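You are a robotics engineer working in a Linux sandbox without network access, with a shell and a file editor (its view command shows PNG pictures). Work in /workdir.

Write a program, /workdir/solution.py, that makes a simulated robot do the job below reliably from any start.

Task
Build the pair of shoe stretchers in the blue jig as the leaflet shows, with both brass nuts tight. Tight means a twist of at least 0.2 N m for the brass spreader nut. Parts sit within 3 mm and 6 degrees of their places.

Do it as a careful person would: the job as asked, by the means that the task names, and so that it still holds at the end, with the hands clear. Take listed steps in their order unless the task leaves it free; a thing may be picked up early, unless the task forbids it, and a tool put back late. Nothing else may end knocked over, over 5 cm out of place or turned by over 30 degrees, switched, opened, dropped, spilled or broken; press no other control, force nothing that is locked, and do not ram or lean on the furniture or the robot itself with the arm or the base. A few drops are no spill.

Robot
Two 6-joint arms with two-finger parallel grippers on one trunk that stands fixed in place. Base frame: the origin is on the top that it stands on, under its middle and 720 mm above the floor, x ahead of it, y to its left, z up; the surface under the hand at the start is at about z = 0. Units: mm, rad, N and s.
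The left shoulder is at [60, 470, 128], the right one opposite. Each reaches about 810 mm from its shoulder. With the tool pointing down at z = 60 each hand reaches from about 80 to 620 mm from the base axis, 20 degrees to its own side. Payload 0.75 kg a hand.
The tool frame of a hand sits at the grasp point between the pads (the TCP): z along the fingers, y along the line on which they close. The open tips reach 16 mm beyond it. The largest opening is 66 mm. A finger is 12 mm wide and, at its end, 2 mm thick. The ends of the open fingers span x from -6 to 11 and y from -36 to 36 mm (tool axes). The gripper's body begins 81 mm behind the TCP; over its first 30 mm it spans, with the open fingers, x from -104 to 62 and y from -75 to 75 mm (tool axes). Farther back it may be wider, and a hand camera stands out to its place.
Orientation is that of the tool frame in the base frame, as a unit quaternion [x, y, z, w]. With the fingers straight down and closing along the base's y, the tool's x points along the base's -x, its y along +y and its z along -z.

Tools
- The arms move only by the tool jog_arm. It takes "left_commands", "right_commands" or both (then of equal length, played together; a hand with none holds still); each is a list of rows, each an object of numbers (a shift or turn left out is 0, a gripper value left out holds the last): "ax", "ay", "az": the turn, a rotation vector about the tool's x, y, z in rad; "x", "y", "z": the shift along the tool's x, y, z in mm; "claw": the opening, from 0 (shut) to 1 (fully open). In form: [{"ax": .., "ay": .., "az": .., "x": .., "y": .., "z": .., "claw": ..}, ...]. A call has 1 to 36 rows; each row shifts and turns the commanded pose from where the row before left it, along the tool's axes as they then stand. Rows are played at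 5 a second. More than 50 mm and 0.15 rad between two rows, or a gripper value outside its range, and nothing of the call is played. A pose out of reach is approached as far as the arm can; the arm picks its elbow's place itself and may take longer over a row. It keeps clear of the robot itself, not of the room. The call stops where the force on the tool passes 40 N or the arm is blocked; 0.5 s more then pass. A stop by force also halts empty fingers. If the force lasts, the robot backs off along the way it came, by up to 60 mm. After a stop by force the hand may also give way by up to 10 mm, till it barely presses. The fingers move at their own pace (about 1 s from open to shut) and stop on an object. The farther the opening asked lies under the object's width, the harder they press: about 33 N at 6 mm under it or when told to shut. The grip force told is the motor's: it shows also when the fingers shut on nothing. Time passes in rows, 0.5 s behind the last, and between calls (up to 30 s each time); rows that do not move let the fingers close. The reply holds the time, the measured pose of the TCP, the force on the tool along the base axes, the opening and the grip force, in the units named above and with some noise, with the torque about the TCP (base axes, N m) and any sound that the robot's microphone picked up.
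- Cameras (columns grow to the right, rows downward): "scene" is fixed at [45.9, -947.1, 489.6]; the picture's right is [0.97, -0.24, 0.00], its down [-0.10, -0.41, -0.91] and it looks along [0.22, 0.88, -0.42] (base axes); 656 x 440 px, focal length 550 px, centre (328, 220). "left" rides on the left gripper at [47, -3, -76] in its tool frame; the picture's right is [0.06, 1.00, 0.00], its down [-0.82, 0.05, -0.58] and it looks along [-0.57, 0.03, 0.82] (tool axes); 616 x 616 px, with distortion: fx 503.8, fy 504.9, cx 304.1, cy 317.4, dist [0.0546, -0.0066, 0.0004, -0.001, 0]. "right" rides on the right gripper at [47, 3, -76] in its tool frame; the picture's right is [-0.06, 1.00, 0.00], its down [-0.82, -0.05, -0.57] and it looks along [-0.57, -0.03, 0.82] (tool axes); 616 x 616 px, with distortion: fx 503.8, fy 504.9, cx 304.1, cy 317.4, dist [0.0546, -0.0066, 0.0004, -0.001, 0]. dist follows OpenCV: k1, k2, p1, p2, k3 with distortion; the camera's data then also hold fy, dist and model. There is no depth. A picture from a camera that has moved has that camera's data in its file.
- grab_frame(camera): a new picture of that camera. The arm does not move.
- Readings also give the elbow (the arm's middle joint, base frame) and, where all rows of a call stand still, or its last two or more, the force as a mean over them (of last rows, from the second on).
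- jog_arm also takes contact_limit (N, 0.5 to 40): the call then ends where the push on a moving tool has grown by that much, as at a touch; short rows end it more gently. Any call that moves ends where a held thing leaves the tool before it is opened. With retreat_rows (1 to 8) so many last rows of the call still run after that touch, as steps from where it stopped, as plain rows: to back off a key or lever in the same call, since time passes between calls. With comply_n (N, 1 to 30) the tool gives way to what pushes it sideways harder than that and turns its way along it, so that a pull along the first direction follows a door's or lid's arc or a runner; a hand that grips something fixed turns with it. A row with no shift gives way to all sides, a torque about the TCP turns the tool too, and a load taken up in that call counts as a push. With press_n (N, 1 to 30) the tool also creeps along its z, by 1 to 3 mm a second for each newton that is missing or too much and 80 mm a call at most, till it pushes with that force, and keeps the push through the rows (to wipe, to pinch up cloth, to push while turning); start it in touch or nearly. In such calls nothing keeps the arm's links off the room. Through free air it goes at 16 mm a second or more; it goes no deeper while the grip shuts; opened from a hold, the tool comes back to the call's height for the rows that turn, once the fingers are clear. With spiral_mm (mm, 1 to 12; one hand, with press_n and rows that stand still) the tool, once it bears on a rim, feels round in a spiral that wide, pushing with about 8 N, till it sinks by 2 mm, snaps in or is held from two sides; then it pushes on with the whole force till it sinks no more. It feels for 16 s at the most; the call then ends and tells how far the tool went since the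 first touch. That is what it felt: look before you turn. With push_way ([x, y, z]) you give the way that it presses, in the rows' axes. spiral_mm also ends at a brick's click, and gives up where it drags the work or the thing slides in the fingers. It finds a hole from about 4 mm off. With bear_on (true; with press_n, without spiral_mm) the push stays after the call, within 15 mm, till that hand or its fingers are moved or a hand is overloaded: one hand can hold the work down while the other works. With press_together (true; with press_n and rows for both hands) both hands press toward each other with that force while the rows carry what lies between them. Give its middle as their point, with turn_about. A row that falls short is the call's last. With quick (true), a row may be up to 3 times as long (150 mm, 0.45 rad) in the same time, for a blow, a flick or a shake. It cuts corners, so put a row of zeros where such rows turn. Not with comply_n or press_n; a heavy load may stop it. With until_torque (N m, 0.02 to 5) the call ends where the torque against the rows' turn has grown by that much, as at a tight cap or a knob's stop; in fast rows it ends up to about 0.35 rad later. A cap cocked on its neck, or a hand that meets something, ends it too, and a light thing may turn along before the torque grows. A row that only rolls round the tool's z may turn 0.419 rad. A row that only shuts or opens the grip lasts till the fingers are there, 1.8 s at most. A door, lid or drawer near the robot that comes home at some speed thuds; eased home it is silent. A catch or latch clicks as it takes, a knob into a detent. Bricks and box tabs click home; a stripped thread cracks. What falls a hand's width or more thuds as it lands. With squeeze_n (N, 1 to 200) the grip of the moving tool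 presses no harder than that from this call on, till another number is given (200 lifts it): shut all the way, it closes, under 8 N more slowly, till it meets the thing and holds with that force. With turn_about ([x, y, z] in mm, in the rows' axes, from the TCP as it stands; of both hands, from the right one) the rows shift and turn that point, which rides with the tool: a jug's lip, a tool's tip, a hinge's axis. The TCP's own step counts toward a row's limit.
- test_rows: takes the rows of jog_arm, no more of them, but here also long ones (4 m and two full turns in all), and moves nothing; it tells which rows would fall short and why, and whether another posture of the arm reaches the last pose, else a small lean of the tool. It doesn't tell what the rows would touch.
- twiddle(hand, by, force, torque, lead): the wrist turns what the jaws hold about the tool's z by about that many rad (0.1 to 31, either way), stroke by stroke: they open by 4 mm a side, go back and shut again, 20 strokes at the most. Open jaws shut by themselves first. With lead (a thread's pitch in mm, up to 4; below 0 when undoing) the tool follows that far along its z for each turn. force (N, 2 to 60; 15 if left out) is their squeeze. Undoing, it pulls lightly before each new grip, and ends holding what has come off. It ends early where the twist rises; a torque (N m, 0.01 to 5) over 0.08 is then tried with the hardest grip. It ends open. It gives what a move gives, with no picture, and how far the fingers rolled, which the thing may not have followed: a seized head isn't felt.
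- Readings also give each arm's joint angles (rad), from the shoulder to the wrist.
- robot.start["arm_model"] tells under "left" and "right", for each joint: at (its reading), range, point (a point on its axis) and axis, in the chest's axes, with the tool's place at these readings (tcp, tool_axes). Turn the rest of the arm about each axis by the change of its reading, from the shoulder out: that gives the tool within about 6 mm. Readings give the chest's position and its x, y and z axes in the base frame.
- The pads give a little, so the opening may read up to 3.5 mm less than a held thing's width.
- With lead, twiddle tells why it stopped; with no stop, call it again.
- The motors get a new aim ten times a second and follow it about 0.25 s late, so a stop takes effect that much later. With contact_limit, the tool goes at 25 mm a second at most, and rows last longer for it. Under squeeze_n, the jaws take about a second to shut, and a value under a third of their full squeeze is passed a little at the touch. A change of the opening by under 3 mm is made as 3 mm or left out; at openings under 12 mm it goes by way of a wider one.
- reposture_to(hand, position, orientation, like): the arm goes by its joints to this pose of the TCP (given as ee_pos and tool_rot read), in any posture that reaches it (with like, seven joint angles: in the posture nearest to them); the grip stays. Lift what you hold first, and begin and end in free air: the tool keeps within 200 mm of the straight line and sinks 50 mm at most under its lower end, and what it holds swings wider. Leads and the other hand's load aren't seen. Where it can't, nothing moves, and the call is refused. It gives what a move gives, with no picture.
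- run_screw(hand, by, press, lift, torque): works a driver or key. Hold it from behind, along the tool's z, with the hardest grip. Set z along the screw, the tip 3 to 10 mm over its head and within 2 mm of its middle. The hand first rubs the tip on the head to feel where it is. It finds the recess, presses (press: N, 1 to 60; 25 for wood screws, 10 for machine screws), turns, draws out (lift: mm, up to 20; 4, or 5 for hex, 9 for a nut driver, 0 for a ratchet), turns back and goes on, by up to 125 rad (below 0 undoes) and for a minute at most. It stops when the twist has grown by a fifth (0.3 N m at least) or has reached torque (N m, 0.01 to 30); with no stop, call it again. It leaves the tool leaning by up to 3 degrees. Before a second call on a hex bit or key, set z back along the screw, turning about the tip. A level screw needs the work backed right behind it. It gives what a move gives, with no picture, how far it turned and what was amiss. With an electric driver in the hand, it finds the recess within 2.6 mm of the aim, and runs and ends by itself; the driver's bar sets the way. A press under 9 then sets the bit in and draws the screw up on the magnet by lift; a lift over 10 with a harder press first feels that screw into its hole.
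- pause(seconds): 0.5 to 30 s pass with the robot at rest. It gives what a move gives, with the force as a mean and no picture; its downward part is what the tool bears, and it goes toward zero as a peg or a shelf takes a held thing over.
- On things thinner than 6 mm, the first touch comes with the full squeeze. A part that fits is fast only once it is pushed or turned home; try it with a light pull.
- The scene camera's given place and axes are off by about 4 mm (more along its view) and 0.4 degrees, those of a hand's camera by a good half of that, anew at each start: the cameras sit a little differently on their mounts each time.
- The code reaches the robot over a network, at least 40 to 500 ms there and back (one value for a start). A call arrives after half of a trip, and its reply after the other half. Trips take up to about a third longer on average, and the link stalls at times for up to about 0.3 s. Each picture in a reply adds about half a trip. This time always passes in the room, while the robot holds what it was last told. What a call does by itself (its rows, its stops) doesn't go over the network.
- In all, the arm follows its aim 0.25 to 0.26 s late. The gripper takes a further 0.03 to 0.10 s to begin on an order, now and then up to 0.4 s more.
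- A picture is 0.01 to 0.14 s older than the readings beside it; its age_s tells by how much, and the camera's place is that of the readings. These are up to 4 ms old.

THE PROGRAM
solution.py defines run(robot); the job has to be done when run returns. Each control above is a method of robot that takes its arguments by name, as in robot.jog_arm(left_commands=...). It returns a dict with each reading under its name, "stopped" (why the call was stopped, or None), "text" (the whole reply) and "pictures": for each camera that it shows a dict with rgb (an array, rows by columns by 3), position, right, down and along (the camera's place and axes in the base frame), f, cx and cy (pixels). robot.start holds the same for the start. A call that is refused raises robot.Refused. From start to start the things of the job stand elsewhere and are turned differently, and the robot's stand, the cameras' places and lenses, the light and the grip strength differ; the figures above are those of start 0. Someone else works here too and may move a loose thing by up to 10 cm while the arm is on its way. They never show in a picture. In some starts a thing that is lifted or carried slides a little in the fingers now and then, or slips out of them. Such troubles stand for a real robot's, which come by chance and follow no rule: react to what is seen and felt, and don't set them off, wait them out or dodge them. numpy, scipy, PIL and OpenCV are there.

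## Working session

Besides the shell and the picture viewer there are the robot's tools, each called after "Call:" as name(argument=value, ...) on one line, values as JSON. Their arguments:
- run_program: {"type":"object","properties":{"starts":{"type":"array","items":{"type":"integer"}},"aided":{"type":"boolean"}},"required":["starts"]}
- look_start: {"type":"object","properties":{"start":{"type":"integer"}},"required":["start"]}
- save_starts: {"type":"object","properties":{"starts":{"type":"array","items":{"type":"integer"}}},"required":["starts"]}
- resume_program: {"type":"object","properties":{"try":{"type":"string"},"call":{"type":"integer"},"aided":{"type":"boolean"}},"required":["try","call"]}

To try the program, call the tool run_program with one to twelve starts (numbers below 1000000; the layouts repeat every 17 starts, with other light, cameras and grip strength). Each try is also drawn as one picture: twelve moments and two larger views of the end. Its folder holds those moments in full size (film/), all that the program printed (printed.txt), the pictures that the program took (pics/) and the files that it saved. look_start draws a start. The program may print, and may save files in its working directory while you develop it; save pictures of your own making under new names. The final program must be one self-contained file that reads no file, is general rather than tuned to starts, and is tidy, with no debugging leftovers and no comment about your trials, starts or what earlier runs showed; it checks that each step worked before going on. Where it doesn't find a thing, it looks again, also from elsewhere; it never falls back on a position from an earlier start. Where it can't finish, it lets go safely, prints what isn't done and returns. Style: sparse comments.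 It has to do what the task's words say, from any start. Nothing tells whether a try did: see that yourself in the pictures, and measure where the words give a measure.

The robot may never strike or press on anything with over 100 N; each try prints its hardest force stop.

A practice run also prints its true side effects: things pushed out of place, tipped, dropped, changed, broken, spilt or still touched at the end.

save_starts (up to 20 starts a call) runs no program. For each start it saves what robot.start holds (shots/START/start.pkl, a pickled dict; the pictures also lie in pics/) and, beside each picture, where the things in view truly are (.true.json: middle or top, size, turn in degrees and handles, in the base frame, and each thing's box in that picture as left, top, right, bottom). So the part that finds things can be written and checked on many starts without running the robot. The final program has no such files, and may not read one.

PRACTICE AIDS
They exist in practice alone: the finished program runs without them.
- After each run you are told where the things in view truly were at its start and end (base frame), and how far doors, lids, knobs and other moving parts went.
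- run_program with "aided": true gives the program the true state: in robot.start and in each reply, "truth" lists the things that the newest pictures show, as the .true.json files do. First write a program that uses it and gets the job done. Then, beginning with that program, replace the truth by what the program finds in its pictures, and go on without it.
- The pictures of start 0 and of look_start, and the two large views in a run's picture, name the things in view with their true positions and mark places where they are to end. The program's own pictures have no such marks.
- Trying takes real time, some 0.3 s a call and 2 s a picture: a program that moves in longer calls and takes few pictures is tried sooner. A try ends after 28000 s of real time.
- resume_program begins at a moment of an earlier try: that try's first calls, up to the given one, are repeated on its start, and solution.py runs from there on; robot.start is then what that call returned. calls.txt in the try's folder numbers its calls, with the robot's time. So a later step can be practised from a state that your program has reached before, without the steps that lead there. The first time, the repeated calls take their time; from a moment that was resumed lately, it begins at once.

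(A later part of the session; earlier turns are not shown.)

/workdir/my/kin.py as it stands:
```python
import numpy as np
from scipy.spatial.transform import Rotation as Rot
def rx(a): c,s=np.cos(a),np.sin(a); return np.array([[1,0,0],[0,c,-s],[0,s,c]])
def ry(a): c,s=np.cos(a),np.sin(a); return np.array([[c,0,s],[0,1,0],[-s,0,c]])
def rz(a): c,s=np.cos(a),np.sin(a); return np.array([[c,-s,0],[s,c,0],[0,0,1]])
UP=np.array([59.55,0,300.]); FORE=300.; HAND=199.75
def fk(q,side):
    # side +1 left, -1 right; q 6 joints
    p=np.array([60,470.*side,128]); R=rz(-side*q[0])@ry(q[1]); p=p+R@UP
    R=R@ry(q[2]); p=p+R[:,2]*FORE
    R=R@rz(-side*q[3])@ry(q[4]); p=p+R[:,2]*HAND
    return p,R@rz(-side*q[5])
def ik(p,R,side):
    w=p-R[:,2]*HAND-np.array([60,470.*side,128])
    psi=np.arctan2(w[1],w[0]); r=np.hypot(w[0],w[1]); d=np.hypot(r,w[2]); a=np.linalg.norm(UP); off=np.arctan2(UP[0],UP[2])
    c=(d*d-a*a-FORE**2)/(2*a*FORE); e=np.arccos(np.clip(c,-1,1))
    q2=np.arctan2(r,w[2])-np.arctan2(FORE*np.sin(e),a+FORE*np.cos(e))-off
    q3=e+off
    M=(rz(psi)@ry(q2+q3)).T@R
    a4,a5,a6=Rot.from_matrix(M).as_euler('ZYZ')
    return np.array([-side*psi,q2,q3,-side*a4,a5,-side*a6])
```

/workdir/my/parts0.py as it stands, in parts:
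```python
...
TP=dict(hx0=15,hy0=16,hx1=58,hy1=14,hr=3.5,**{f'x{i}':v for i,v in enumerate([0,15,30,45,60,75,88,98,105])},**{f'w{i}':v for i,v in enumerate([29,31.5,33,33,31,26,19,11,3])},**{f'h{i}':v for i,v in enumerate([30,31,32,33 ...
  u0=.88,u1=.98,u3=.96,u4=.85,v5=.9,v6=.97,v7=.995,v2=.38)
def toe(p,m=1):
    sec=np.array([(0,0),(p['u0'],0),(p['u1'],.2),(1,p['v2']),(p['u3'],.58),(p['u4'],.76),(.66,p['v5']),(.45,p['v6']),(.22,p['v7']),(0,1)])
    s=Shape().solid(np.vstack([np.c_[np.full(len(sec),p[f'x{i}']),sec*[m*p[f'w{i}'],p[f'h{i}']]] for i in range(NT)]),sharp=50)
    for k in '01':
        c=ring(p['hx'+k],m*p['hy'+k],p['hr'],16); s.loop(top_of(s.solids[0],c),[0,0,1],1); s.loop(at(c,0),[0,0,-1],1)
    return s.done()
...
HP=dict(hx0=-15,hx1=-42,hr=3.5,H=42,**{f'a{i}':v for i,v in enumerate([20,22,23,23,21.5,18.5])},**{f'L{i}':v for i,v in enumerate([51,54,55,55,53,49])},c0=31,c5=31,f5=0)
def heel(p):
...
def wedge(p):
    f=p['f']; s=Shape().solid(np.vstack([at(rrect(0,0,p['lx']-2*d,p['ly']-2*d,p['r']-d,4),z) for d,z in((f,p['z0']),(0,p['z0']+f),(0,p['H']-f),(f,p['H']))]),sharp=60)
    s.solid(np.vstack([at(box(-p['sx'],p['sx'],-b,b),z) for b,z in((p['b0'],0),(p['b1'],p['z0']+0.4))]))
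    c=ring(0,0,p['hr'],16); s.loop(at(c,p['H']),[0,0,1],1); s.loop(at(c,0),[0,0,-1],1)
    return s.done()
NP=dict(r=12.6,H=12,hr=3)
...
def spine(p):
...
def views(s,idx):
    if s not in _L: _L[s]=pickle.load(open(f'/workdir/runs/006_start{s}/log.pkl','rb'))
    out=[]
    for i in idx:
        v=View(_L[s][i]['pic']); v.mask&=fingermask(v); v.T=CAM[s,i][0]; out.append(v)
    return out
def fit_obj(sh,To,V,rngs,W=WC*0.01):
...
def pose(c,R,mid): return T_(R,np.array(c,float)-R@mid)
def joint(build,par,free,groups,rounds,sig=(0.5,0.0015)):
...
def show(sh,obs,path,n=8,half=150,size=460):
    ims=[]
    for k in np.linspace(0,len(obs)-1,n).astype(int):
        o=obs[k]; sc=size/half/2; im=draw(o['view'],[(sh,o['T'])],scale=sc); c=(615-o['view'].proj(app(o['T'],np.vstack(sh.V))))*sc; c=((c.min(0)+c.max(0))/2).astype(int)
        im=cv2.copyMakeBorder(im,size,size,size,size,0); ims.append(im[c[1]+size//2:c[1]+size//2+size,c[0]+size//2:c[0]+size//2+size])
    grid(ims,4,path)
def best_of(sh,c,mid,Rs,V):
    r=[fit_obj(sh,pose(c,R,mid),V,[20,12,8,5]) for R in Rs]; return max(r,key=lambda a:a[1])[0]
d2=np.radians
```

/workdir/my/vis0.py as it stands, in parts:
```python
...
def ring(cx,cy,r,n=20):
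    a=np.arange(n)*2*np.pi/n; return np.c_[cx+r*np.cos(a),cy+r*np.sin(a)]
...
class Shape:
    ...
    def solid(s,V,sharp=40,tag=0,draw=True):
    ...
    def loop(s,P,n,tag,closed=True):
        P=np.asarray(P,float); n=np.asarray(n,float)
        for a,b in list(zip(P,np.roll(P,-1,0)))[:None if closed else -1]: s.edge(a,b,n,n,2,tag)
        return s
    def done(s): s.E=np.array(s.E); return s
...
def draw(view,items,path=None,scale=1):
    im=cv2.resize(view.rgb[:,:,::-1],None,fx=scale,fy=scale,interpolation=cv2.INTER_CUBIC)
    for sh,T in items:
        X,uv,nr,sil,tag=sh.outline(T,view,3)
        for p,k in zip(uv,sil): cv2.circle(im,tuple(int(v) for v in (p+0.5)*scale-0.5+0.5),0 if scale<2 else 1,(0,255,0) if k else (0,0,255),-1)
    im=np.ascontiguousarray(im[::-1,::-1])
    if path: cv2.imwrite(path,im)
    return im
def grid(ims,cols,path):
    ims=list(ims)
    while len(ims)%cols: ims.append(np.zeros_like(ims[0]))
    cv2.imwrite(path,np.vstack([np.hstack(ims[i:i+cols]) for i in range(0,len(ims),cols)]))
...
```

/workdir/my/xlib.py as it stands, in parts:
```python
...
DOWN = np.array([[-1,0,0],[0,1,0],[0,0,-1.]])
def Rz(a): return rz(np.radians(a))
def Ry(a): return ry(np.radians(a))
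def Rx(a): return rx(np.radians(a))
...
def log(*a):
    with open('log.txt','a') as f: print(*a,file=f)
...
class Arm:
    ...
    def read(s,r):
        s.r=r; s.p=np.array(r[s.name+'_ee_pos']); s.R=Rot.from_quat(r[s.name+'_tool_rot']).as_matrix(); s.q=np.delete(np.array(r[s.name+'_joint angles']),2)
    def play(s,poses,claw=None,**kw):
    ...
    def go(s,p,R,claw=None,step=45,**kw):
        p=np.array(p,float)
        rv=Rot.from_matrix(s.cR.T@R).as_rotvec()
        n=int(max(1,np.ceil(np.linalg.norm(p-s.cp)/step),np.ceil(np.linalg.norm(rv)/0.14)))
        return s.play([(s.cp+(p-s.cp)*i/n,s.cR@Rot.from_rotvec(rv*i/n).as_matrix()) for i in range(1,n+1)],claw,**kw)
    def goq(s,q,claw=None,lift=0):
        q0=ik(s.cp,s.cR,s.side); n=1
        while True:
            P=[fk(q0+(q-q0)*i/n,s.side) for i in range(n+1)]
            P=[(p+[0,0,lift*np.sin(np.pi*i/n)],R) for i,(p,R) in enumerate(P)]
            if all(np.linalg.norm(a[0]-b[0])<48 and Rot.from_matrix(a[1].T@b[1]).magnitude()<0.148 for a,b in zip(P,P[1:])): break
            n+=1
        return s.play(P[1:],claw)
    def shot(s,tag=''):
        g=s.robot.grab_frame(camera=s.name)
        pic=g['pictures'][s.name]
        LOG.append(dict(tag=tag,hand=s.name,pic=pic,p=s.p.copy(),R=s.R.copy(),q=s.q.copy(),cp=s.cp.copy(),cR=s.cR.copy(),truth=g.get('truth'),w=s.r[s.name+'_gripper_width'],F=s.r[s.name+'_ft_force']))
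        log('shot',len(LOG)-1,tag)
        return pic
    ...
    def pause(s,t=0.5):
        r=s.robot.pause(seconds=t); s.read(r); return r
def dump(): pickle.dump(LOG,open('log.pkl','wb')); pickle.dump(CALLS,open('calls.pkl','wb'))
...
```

View /workdir/my/a.png

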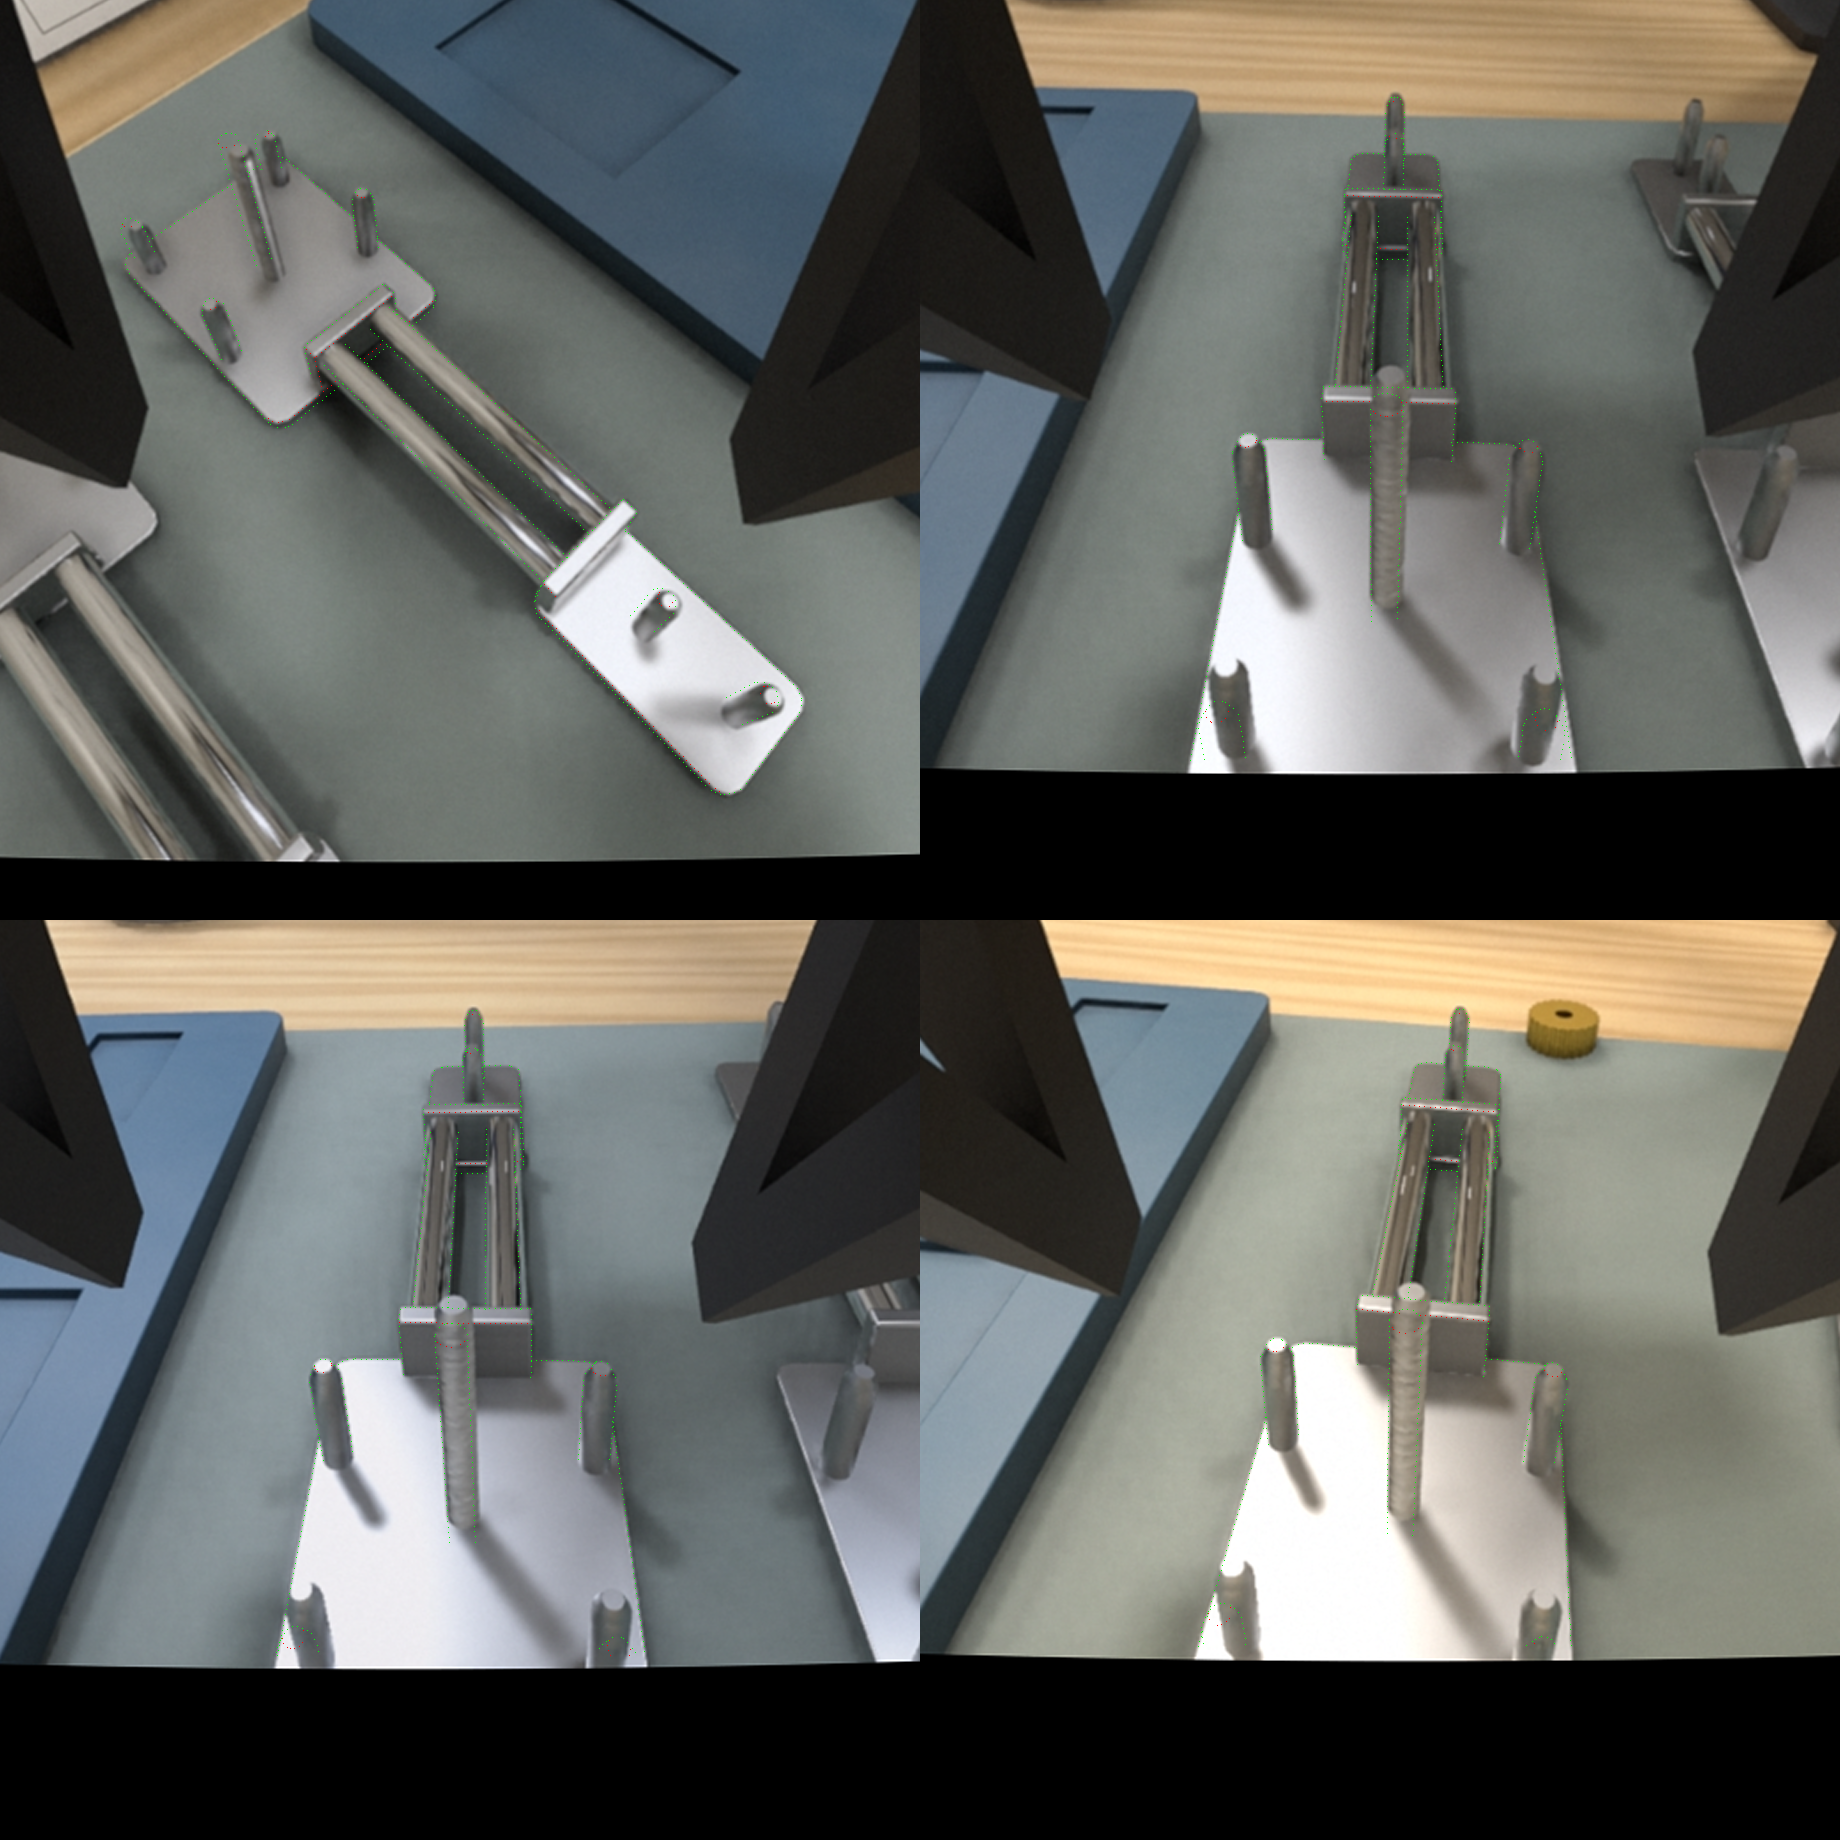

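```bash
cd /workdir/my; cat > fit_spine.py <<'E'
from parts0 import *
G=[dict(V=views(s,range(32,39)),T=T_(None,[239.8,175.3,11])) for s in(3,5,7)]
p=pickle.load(open('spine.pkl','rb')); p.update(p3=197,y3=22.5,h3=22,sx=172,sr=3,st=2.4,sh=57)
obs=joint(spine,p,[k for k in p if k not in()],G,[7,7,6,6,5,4,4,3,3,3,2.5,2.5,2.5])
pickle.dump(p,open('spine2.pkl','wb')); 
sh=spine(p); im=[draw(obs[k]['view'],[(sh,obs[k]['T'])],scale=2) for k in (0,3,6,12)]
grid([im[0][150:850,200:900],im[1][500:1200,400:1100],im[2][450:1150,280:980],im[3][500:1200,100:800]],2,'a.png')
E
cat > fit_rest.py <<'E'
from parts0 import *
Rs=lambda base:[rz(d2(a))@base for a in range(0,360,30)]
p=dict(WPp); sh=wedge(p); mid=np.array([0,0,13.5]); G=[]
for s,idx,c,base in((3,range(39,47),None,np.eye(3)),(5,range(39,43),[557,267,14],ry(np.pi)),(5,range(43,51),[465,460,15],ry(np.pi/2)),(7,range(39,47),[544,382,15],ry(np.pi/2)),(7,range(47,54),[408,455,15],ry(np.pi/2))):
    V=views(s,idx); G.append(dict(V=V,T=best_of(sh,c or [492,321,24],mid,Rs(base),V)))
obs=joint(wedge,p,list(p),G,[6,5,4,3,3,2.5,2.5]); pickle.dump(p,open('wedge.pkl','wb'))
p=dict(NP); G=[dict(V=views(s,idx),T=pose(c,np.eye(3),[0,0,6])) for s,idx,c in((3,range(55,58),[268,330,17]),(5,range(102,105),[212,-243,17]),(7,range(54,57),[210,212,17]),(7,range(104,107),[155,-128,6]))]
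obs=joint(nut,p,list(p),G,[8,5,4,3,3,2.5,2.5]); pickle.dump(p,open('nut.pkl','wb'))
p=dict(HP); sh=heel(p); mid=np.array([-27.5,0,21]); G=[]
for s,idx,c,base in((3,range(97,105),[237,-197,32],[np.eye(3)]),(5,range(94,102),[256,-160,32],[np.eye(3)]),(7,range(96,104),[146,-313,22],[rx(d2(97)),rx(d2(-97))])):
    V=views(s,idx); G.append(dict(V=V,T=best_of(sh,c,mid,[R for b in base for R in Rs(b)],V)))
obs=joint(heel,p,list(p),G,[10,10,8,8,6,5,4,3,3,2.5,2.5]); pickle.dump(p,open('heel.pkl','wb')); show(heel(p),obs,'b.png',4,110,400); b=cv2.imread('b.png')
class Mirror:
    pass
def mirrored(V):
    for v in V:
        v.im=np.ascontiguousarray(v.im[:,::-1]); v.rgb=np.ascontiguousarray(v.rgb[:,::-1]); v.mask=np.ascontiguousarray(v.mask[:,::-1]); v.c=np.array([615-v.c[0],v.c[1]])
        v.T=np.diag([1,-1,1,1.])@v.T@np.diag([-1,1,1,1.])
    return V
p=dict(TP); sh=toe(p); mid=np.array([52.5,16.5,16.5]); G=[]
for s,idx,c,base in((3,range(90,97),[407,-166,27],[np.eye(3)]),(7,range(89,96),[407,-166,27],[np.eye(3)]),(5,range(86,94),[372,-483,17],Rs(rx(d2(90))))):
    opts=[]
    for m in(1,-1):
        V=views(s,idx) if m>0 else mirrored(views(s,idx)); T=best_of(sh,np.array(c)*[1,m,1],mid,base,V); opts.append((fit_obj(sh,T,V,[5])[1],m,dict(V=V,T=T)))
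    o=max(opts,key=lambda a:a[0]); print(s,[round(a[0],2) for a in opts]); G.append(o[2])
obs=joint(toe,p,[k for k in p if k not in('x0','x1','x2','x4','x5','x6','x7')],G,[12,10,10,8,8,6,5,4,3,3,2.5,2.5,2.5]); pickle.dump(p,open('toe.pkl','wb')); show(toe(p),obs,'b.png',8,180,400)
cv2.imwrite('b.png',np.vstack([b,cv2.imread('b.png')]))
E
(python3 fit_spine.py > o1.txt &  python3 fit_rest.py > o2.txt; wait); cat o1.txt o2.txt | sed 's/([0-9.]*)//g'
```

```text
med 0.35 inl 0.769 t=4.39 hl=57.70 hw=29.34 t0=132.00 L=205.52 tw=59.38 r=4.54 u0=52.09 u1=56.32 u2=133.07 u3=137.43 uw=27.10 uh=21.19 ty=7.92 tz=15.47 tr=3.82 p0=9.63 p1=34.68 ph=30.63 p2=157.79 y2=25.05 h2=30.78 p3=195.87 y3=23.05 h3=24.75 pr=2.95 pt=1.56 pc=2.76 sx=169.80 sr=2.96 sh=56.98 st=2.95
    [239.81 175.18  10.64] [ 0.05  0.03 -0.1 ] 0.74
    [239.94 175.28  10.75] [ 0.03  0.05 -0.12] 0.78
    [239.96 175.21  10.69] [ 0.06 -0.02 -0.09] 0.78
med 0.135 inl 0.944 lx=29.88 ly=39.83 r=5.04 z0=18.19 H=26.85 f=0.29 b0=6.52 b1=9.55 sx=14.95 hr=3.60
    [491.72 321.18  11.75] [37.57 -0.24 -0.03] 0.81
    [557.07 267.55  28.  ] [-162.71    0.01  179.37] 0.88
    [469.99 448.04  16.28] [ 18.93  89.92 -92.76] 0.88
    [531.39 386.84  16.22] [104.47  89.95 123.1 ] 0.91
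    [410.2  441.69  16.05] [91.68 89.9  -8.31] 0.89
med 0.263 inl 0.96 r=12.81 H=11.88 hr=3.18
    [267.71 330.2   11.44] [-7.98 -0.12 -0.25] 0.92
    [ 211.99 -243.02   11.66] [-6.    0.23  0.22] 0.88
    [209.74 212.08  11.84] [-4.42  0.3  -0.04] 0.89
    [ 155.23 -128.17    1.38] [ 1.69  0.36 -0.62] 0.87
med 0.351 inl 0.835 hx0=-15.27 hx1=-40.33 hr=3.47 H=42.08 a0=20.38 a1=22.62 a2=21.92 a3=21.94 a4=21.17 a5=16.80 L0=53.25 L1=54.99 L2=54.96 L3=54.60 L4=53.47 L5=48.23 c0=34.81 c5=29.38 f5=-0.23
    [ 229.62 -223.42   11.35] [-105.51    0.33    0.13] 0.73
    [ 257.99 -133.48   11.06] [85.59  0.68 -0.16] 0.69
    [ 168.85 -338.79   25.28] [-84.89   0.82  97.06] 0.82
3 [np.float64, np.float64]
7 [np.float64, np.float64]
5 [np.float64, np.float64]
med 0.296 inl 0.825 hx0=18.07 hy0=15.01 hx1=56.03 hy1=13.06 hr=3.46 x3=43.87 x8=104.84 w0=28.82 w1=31.98 w2=32.70 w3=32.87 w4=30.67 w5=26.79 w6=20.82 w7=13.35 w8=3.42 h0=34.06 h1=33.64 h2=33.71 h3=33.49 h4=29.80 h5=24.91 h6=19.62 h7=14.87 h8=9.08 u0=0.89 u1=0.97 u3=0.96 u4=0.86 v5=0.94 v6=0.99 v7=0.36 v2=0.34
    [354.92 150.66  10.86] [-0.08 -0.67  0.41] 0.79
    [354.99 150.84  10.35] [-0.16 -0.74  1.01] 0.84
    [318.57 468.23  -0.64] [30.27  1.22 84.45] 0.32
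```

View /workdir/my/a.png

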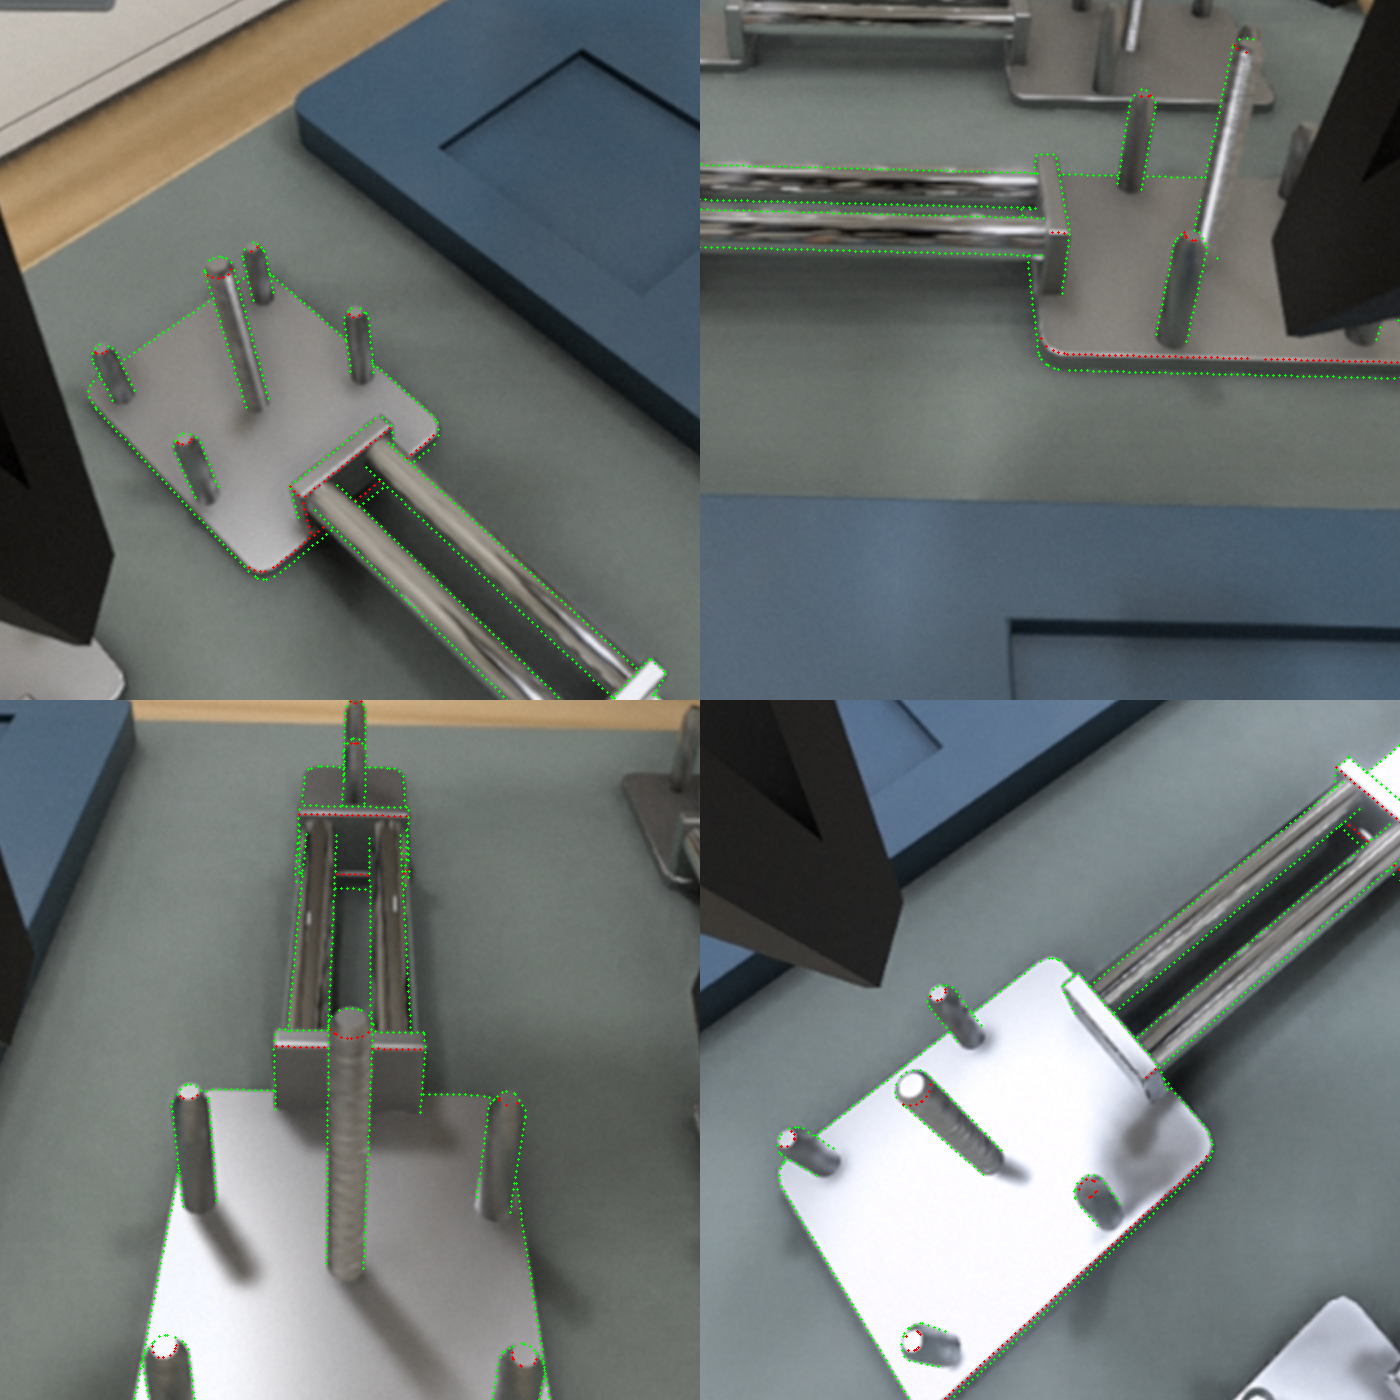

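View /workdir/my/b.png

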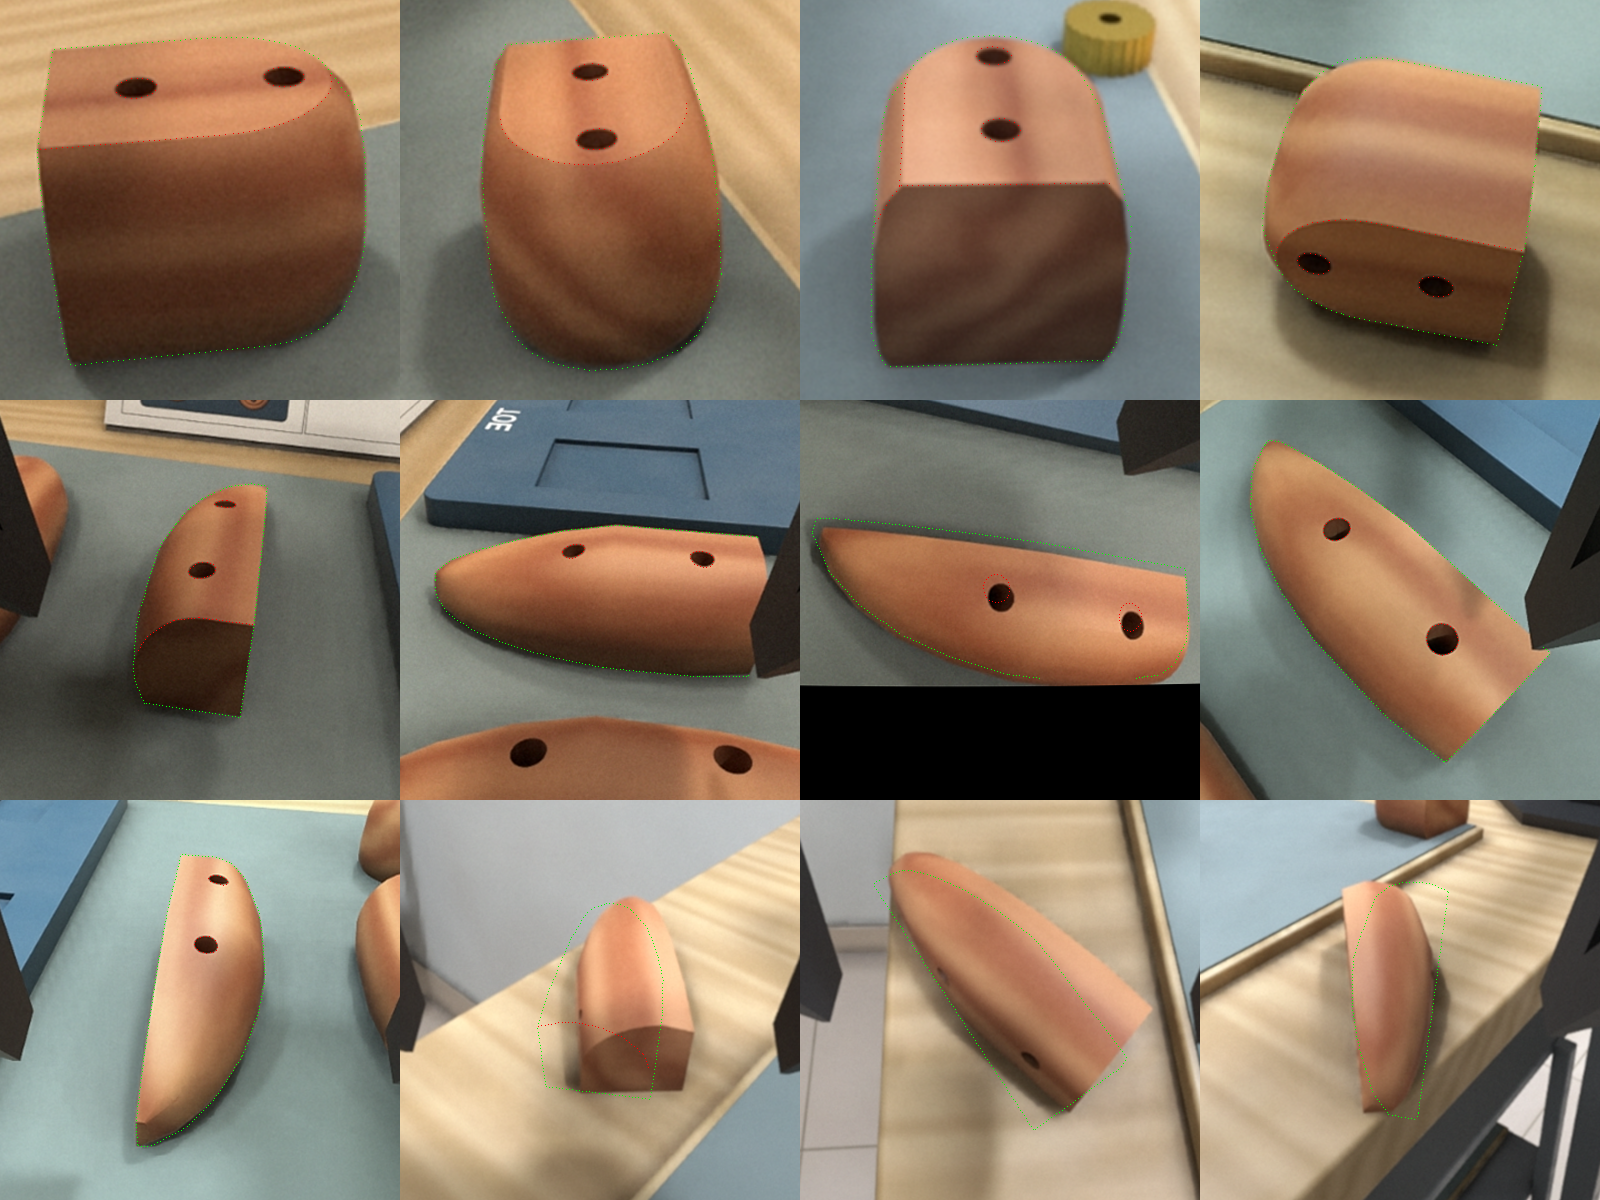

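```bash
cd /workdir/my
cat > fit_rest2.py <<'E'
from parts0 import *
import parts0
Rs=lambda base:[rz(d2(a))@base for a in range(0,360,30)]
def heel(p):
    a=np.linspace(-np.pi/2,np.pi/2,15); V=[]
    for i in range(5):
        r=p[f'a{i}']; c=p[f'c{i}']; xy=np.c_[-c-(p[f'L{i}']-c)*np.cos(a),r*np.sin(a)]
        V.append(at(np.vstack([xy,[[0,r],[0,-r]]]),p[f'z{i}']))
    s=Shape().solid(np.vstack(V),sharp=35)
    for k in '01':
        c=ring(p['hx'+k],0,p['hr'],16); s.loop(at(c,p['z4']),[0,0,1],1); s.loop(at(c,0),[0,0,-1],1)
    return s.done()
if sys.argv[1]=='heel':
    p=dict(hx0=-15.1,hx1=-40.1,hr=3.5)
    for i,(z,a,L) in enumerate(((0,20.4,53),(6,22.4,54.7),(22,23,55),(38,20.2,52),(42,16.8,48.3))): p.update({f'z{i}':z,f'a{i}':a,f'L{i}':L,f'c{i}':31})
    G=[dict(V=views(s,idx),T=T_(Rot.from_euler('ZYX',e,degrees=True).as_matrix(),t)) for s,idx,t,e in((3,range(97,105),[229.6,-223.4,11.3],[-105.5,0,0]),(5,range(94,102),[258,-133.5,11.1],[85.6,0,0]),(7,range(96,104),[168.85,-338.8,25.3],[-84.9,0.8,97]))]
    obs=joint(heel,p,[k for k in p if k!='z0'],G,[6,6,5,5,4,4,3,3,3,2.5,2.5,2.5,2.5,2.5]); pickle.dump(p,open('heel.pkl','wb'))
else:
    def mirrored(V):
        for v in V:
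            v.im=np.ascontiguousarray(v.im[:,::-1]); v.rgb=np.ascontiguousarray(v.rgb[:,::-1]); v.mask=np.ascontiguousarray(v.mask[:,::-1]); v.c=np.array([615-v.c[0],v.c[1]])
            v.T=np.diag([1,-1,1,1.])@v.T@np.diag([-1,1,1,1.])
        return V
    p=pickle.load(open('toe.pkl','rb')); p.update(v7=0.998,v6=.98,v5=.92,h0=33,h1=33.2,h2=33.3,h3=33.3); sh=toe(p); mid=np.array([52.5,16.5,16.5])
    G=[dict(V=mirrored(views(s,idx)),T=T_(None,[354.9,150.7,11])) for s,idx in((3,[90,91,92,93,94,95]),(7,range(89,96)))]
    V=views(5,range(86,94)); G.append(dict(V=V,T=best_of(sh,[372,-483,17.5],mid,[rz(d2(a))@rx(d2(90)) for a in range(-60,0,6)],V)))
    obs=joint(toe,p,[k for k in p if k not in('x0','v7')],G,[8,8,6,6,5,4,4,3,3,3,2.5,2.5,2.5,2.5]); pickle.dump(p,open('toe2.pkl','wb')); print([round(float(o['inl']),2) for o in obs]); show(toe(p),obs[10:],'b.png',4,180,400)
E
(python3 fit_rest2.py heel > o1.txt &  python3 fit_rest2.py toe > o2.txt; wait); cat o1.txt o2.txt | sed 's/([0-9.]*)//g'
```

```text
med 0.253 inl 0.886 hx0=-15.07 hx1=-40.12 hr=3.48 a0=20.48 L0=52.29 c0=31.56 z1=5.55 a1=22.19 L1=54.79 c1=34.67 z2=26.53 a2=21.51 L2=54.35 c2=34.52 z3=37.70 a3=19.62 L3=51.83 c3=32.63 z4=42.01 a4=16.76 L4=48.01 c4=29.17
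    [ 229.59 -223.45   11.62] [-105.22   -0.02   -0.05] 0.77
    [ 257.83 -133.35   11.26] [85.61  0.34  0.01] 0.71
    [ 168.76 -338.77   25.29] [-85.1    0.71  96.94] 0.87
med 0.176 inl 0.943 hx0=18.07 hy0=15.03 hx1=56.09 hy1=13.07 hr=3.46 x1=17.82 x2=28.55 x3=44.08 x4=61.07 x5=76.66 x6=89.74 x7=99.96 x8=105.22 w0=28.93 w1=32.47 w2=32.76 w3=33.04 w4=30.65 w5=26.38 w6=20.18 w7=12.01 w8=3.72 h0=33.45 h1=33.46 h2=33.07 h3=33.33 h4=29.62 h5=24.49 h6=19.29 h7=14.22 h8=9.25 u0=0.90 u1=0.97 u3=0.96 u4=0.86 v5=0.93 v6=0.99 v2=0.33
    [354.6  150.51  11.4 ] [-0.   -0.13  0.26] 0.87
    [354.68 150.71  10.89] [-0.11 -0.16  0.86] 0.86
    [ 346.56 -433.86    1.3 ] [-45.55   0.02  89.83] 0.82
[0.97, 1.0, 0.98, 0.84, 0.99, 0.87, 0.96, 0.98, 0.99, 0.86, 1.0, 0.91, 1.0, 0.93, 0.8, 0.94, 0.94, 0.79, 0.76, 0.79, 0.8]
```

View /workdir/my/b.png

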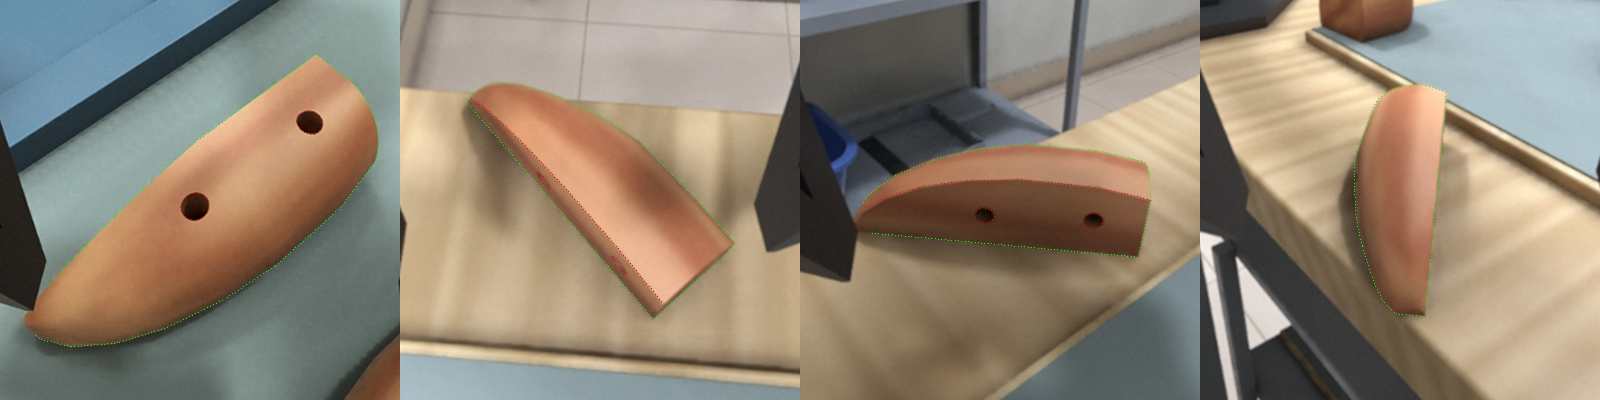

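```bash
cd /workdir/my; cat > fit_heel.py <<'E'
from parts0 import *
def heel(p):
    a=np.linspace(-np.pi/2,np.pi/2,15); V=[]
    for i in range(5):
        r=p[f'a{i}']; c=p[f'c{i}']; xy=np.c_[-c-(p[f'L{i}']-c)*np.cos(a),r*np.sin(a)]
        V.append(at(np.vstack([xy,[[0,r],[0,-r]]]),p[f'z{i}']))
    s=Shape().solid(np.vstack(V),sharp=35)
    for k in '01':
        c=ring(p['hx'+k],0,p['hr'],16); s.loop(at(c,p['z4']),[0,0,1],1); s.loop(at(c,0),[0,0,-1],1)
    return s.done()
p=dict(hx0=-15.1,hx1=-40.1,hr=3.5)
for i,(z,a,L) in enumerate(((0,20.4,52.4),(4,22,54),(float(sys.argv[1]),23,55),(37,20.4,52.4),(42,16.8,48.3))): p.update({f'z{i}':z,f'a{i}':a,f'L{i}':L,f'c{i}':L-a})
G=[dict(V=views(s,idx),T=T_(Rot.from_euler('ZYX',e,degrees=True).as_matrix(),t)) for s,idx,t,e in((3,range(97,105),[229.6,-223.4,11.3],[-105.5,0,0]),(5,range(94,102),[258,-133.5,11.1],[85.6,0,0]),(7,range(96,104),[168.85,-338.8,25.3],[-84.9,0.8,97]))]
obs=joint(heel,p,[k for k in p if k!='z0'],G,[3,3,3,3,2.5,2.5,2.5,2.5,2.5,2,2,2,2],sig=(0.7,0.002)); print([round(float(o['inl']),2) for o in obs])
E
(python3 fit_heel.py 14 > o1.txt &  python3 fit_heel.py 20 > o2.txt; wait); cat o1.txt o2.txt | sed 's/([0-9.]*)//g'
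cd ..; cat > solution.py <<'E'
import sys; sys.path.insert(0,'/workdir/my')
from xlib import *
def run(robot):
    L=Arm(robot,'left'); A=Arm(robot,'right'); rng=np.random.default_rng(0)
    L.go([300,300,220],DOWN)
    rec=[]
    def note(tag,want=None): rec.append((tag,A.cp.copy(),A.cR.copy(),A.p.copy(),A.R.copy(),A.q.copy(),A.r['right_ft_force'],A.r['right_moment'],A.r['time']))
    p=np.array([380,-70,100.])
    r=robot.reposture_to(hand='right',position=p.tolist(),orientation=[0,1,0,0]); A.read(r); A.cp=p; A.cR=DOWN; log(r['text']); note('repost')
    A.pause(1); note('pause')
    band=np.array([6,15,12,6,3,10])*1e-3
    def joints(qs): A.play([fk(q,-1) for q in qs])
    def target(): return ik(np.array([rng.uniform(260,410),rng.uniform(-85,-35),rng.uniform(70,100)]),Rz(rng.uniform(-5,5))@Ry(rng.uniform(-3,3))@Rx(rng.uniform(-3,3))@DOWN,-1)
    for k in range(6):
        q=target(); A.goq(q); note('plain')
        joints([q]*3); note('plain+')
        joints([q+band*a for a in (2,2,-1.8,-1.8,1.5,1.5,-1.3,-1.3,1.1,1.1,-.9,-.9,.7,.7,-.5,-.5,0)]); note('dither2')
        joints([q]*3); note('dither2+')
        q=target(); A.goq(q); note('plain')
        joints([q+band*a for a in (3,-2.7,2.4,-2.1,1.8,-1.5,1.2,-.9,.6,0)]); note('dither1')
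        joints([q]*3); note('dither1+')
    # slow descent
    for k in range(2):
        p=np.array([390,-60,100.]); A.go(p,DOWN); note('top')
        for i in range(6):
            p=p-[0,0,6]; A.go(p,DOWN,step=1.5); note('desc')
    # touch the jig
    A.go([330,-55,60],DOWN,claw=0); A.go([330,-55,60],DOWN,claw=0); A.shot('shut'); note('above')
    r=robot.jog_arm(right_commands=[dict(z=3)]*14,contact_limit=4); A.read(r); log(r['text']); note('touch')
    r=robot.jog_arm(right_commands=[dict(z=0)]*3); A.read(r); log(r['text']); note('still')
    A.shot('touch')
    r=robot.jog_arm(right_commands=[dict(z=0)]*8,press_n=10); A.read(r); log(r['text']); note('press')
    r=robot.jog_arm(right_commands=[dict(z=0)]*3); A.read(r); log(r['text']); note('still')
    A.shot('press')
    r=robot.jog_arm(right_commands=[dict(z=-10)]*4); A.read(r); note('up')
    r=robot.jog_arm(right_commands=[dict(z=3)]*20,contact_limit=10,retreat_rows=1); A.read(r); log(r['text']); note('touch10')
    r=robot.jog_arm(right_commands=[dict(z=-10)]*8); A.read(r); note('up')
    for c in (0.25,0.5,0.75,1):
        r=robot.jog_arm(right_commands=[dict(claw=c)]); A.read(r); note('claw'); A.shot('claw')
    pickle.dump(rec,open('rec.pkl','wb')); dump()
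E
```

```text
med 0.282 inl 0.869 hx0=-15.11 hx1=-40.17 hr=3.47 a0=20.46 L0=52.22 c0=31.51 z1=4.26 a1=21.87 L1=54.48 c1=33.91 z2=15.71 a2=22.18 L2=55.03 c2=34.89 z3=36.74 a3=20.16 L3=52.47 c3=33.03 z4=42.07 a4=16.76 L4=48.06 c4=29.19
    [ 229.66 -223.34   11.44] [-105.16    0.26   -0.04] 0.76
    [ 257.86 -133.43   11.19] [85.6   0.45 -0.03] 0.71
    [ 168.79 -338.75   25.33] [-85.06   0.73  96.99] 0.85
[0.87, 0.77, 0.78, 0.84, 0.84, 0.94, 0.77, 0.74, 0.91, 0.72, 0.78, 0.75, 0.83, 0.9, 0.48, 0.79, 0.9, 0.92, 0.95, 0.93, 0.9, 0.98, 0.97, 0.96]
med 0.264 inl 0.884 hx0=-15.10 hx1=-40.15 hr=3.47 a0=20.44 L0=52.24 c0=31.53 z1=4.97 a1=22.09 L1=54.63 c1=34.13 z2=23.44 a2=21.72 L2=54.62 c2=35.40 z3=37.43 a3=19.77 L3=52.02 c3=32.69 z4=42.05 a4=16.76 L4=48.04 c4=29.19
    [ 229.6  -223.35   11.48] [-105.22    0.18   -0.08] 0.77
    [ 257.81 -133.37   11.21] [85.62  0.4   0.04] 0.71
    [ 168.8  -338.75   25.37] [-85.04   0.72  97.03] 0.86
[0.9, 0.84, 0.8, 0.83, 0.86, 0.96, 0.84, 0.67, 0.93, 0.69, 0.81, 0.73, 0.88, 0.91, 0.43, 0.8, 0.93, 0.92, 0.97, 0.95, 0.93, 1.0, 0.96, 0.97]
```

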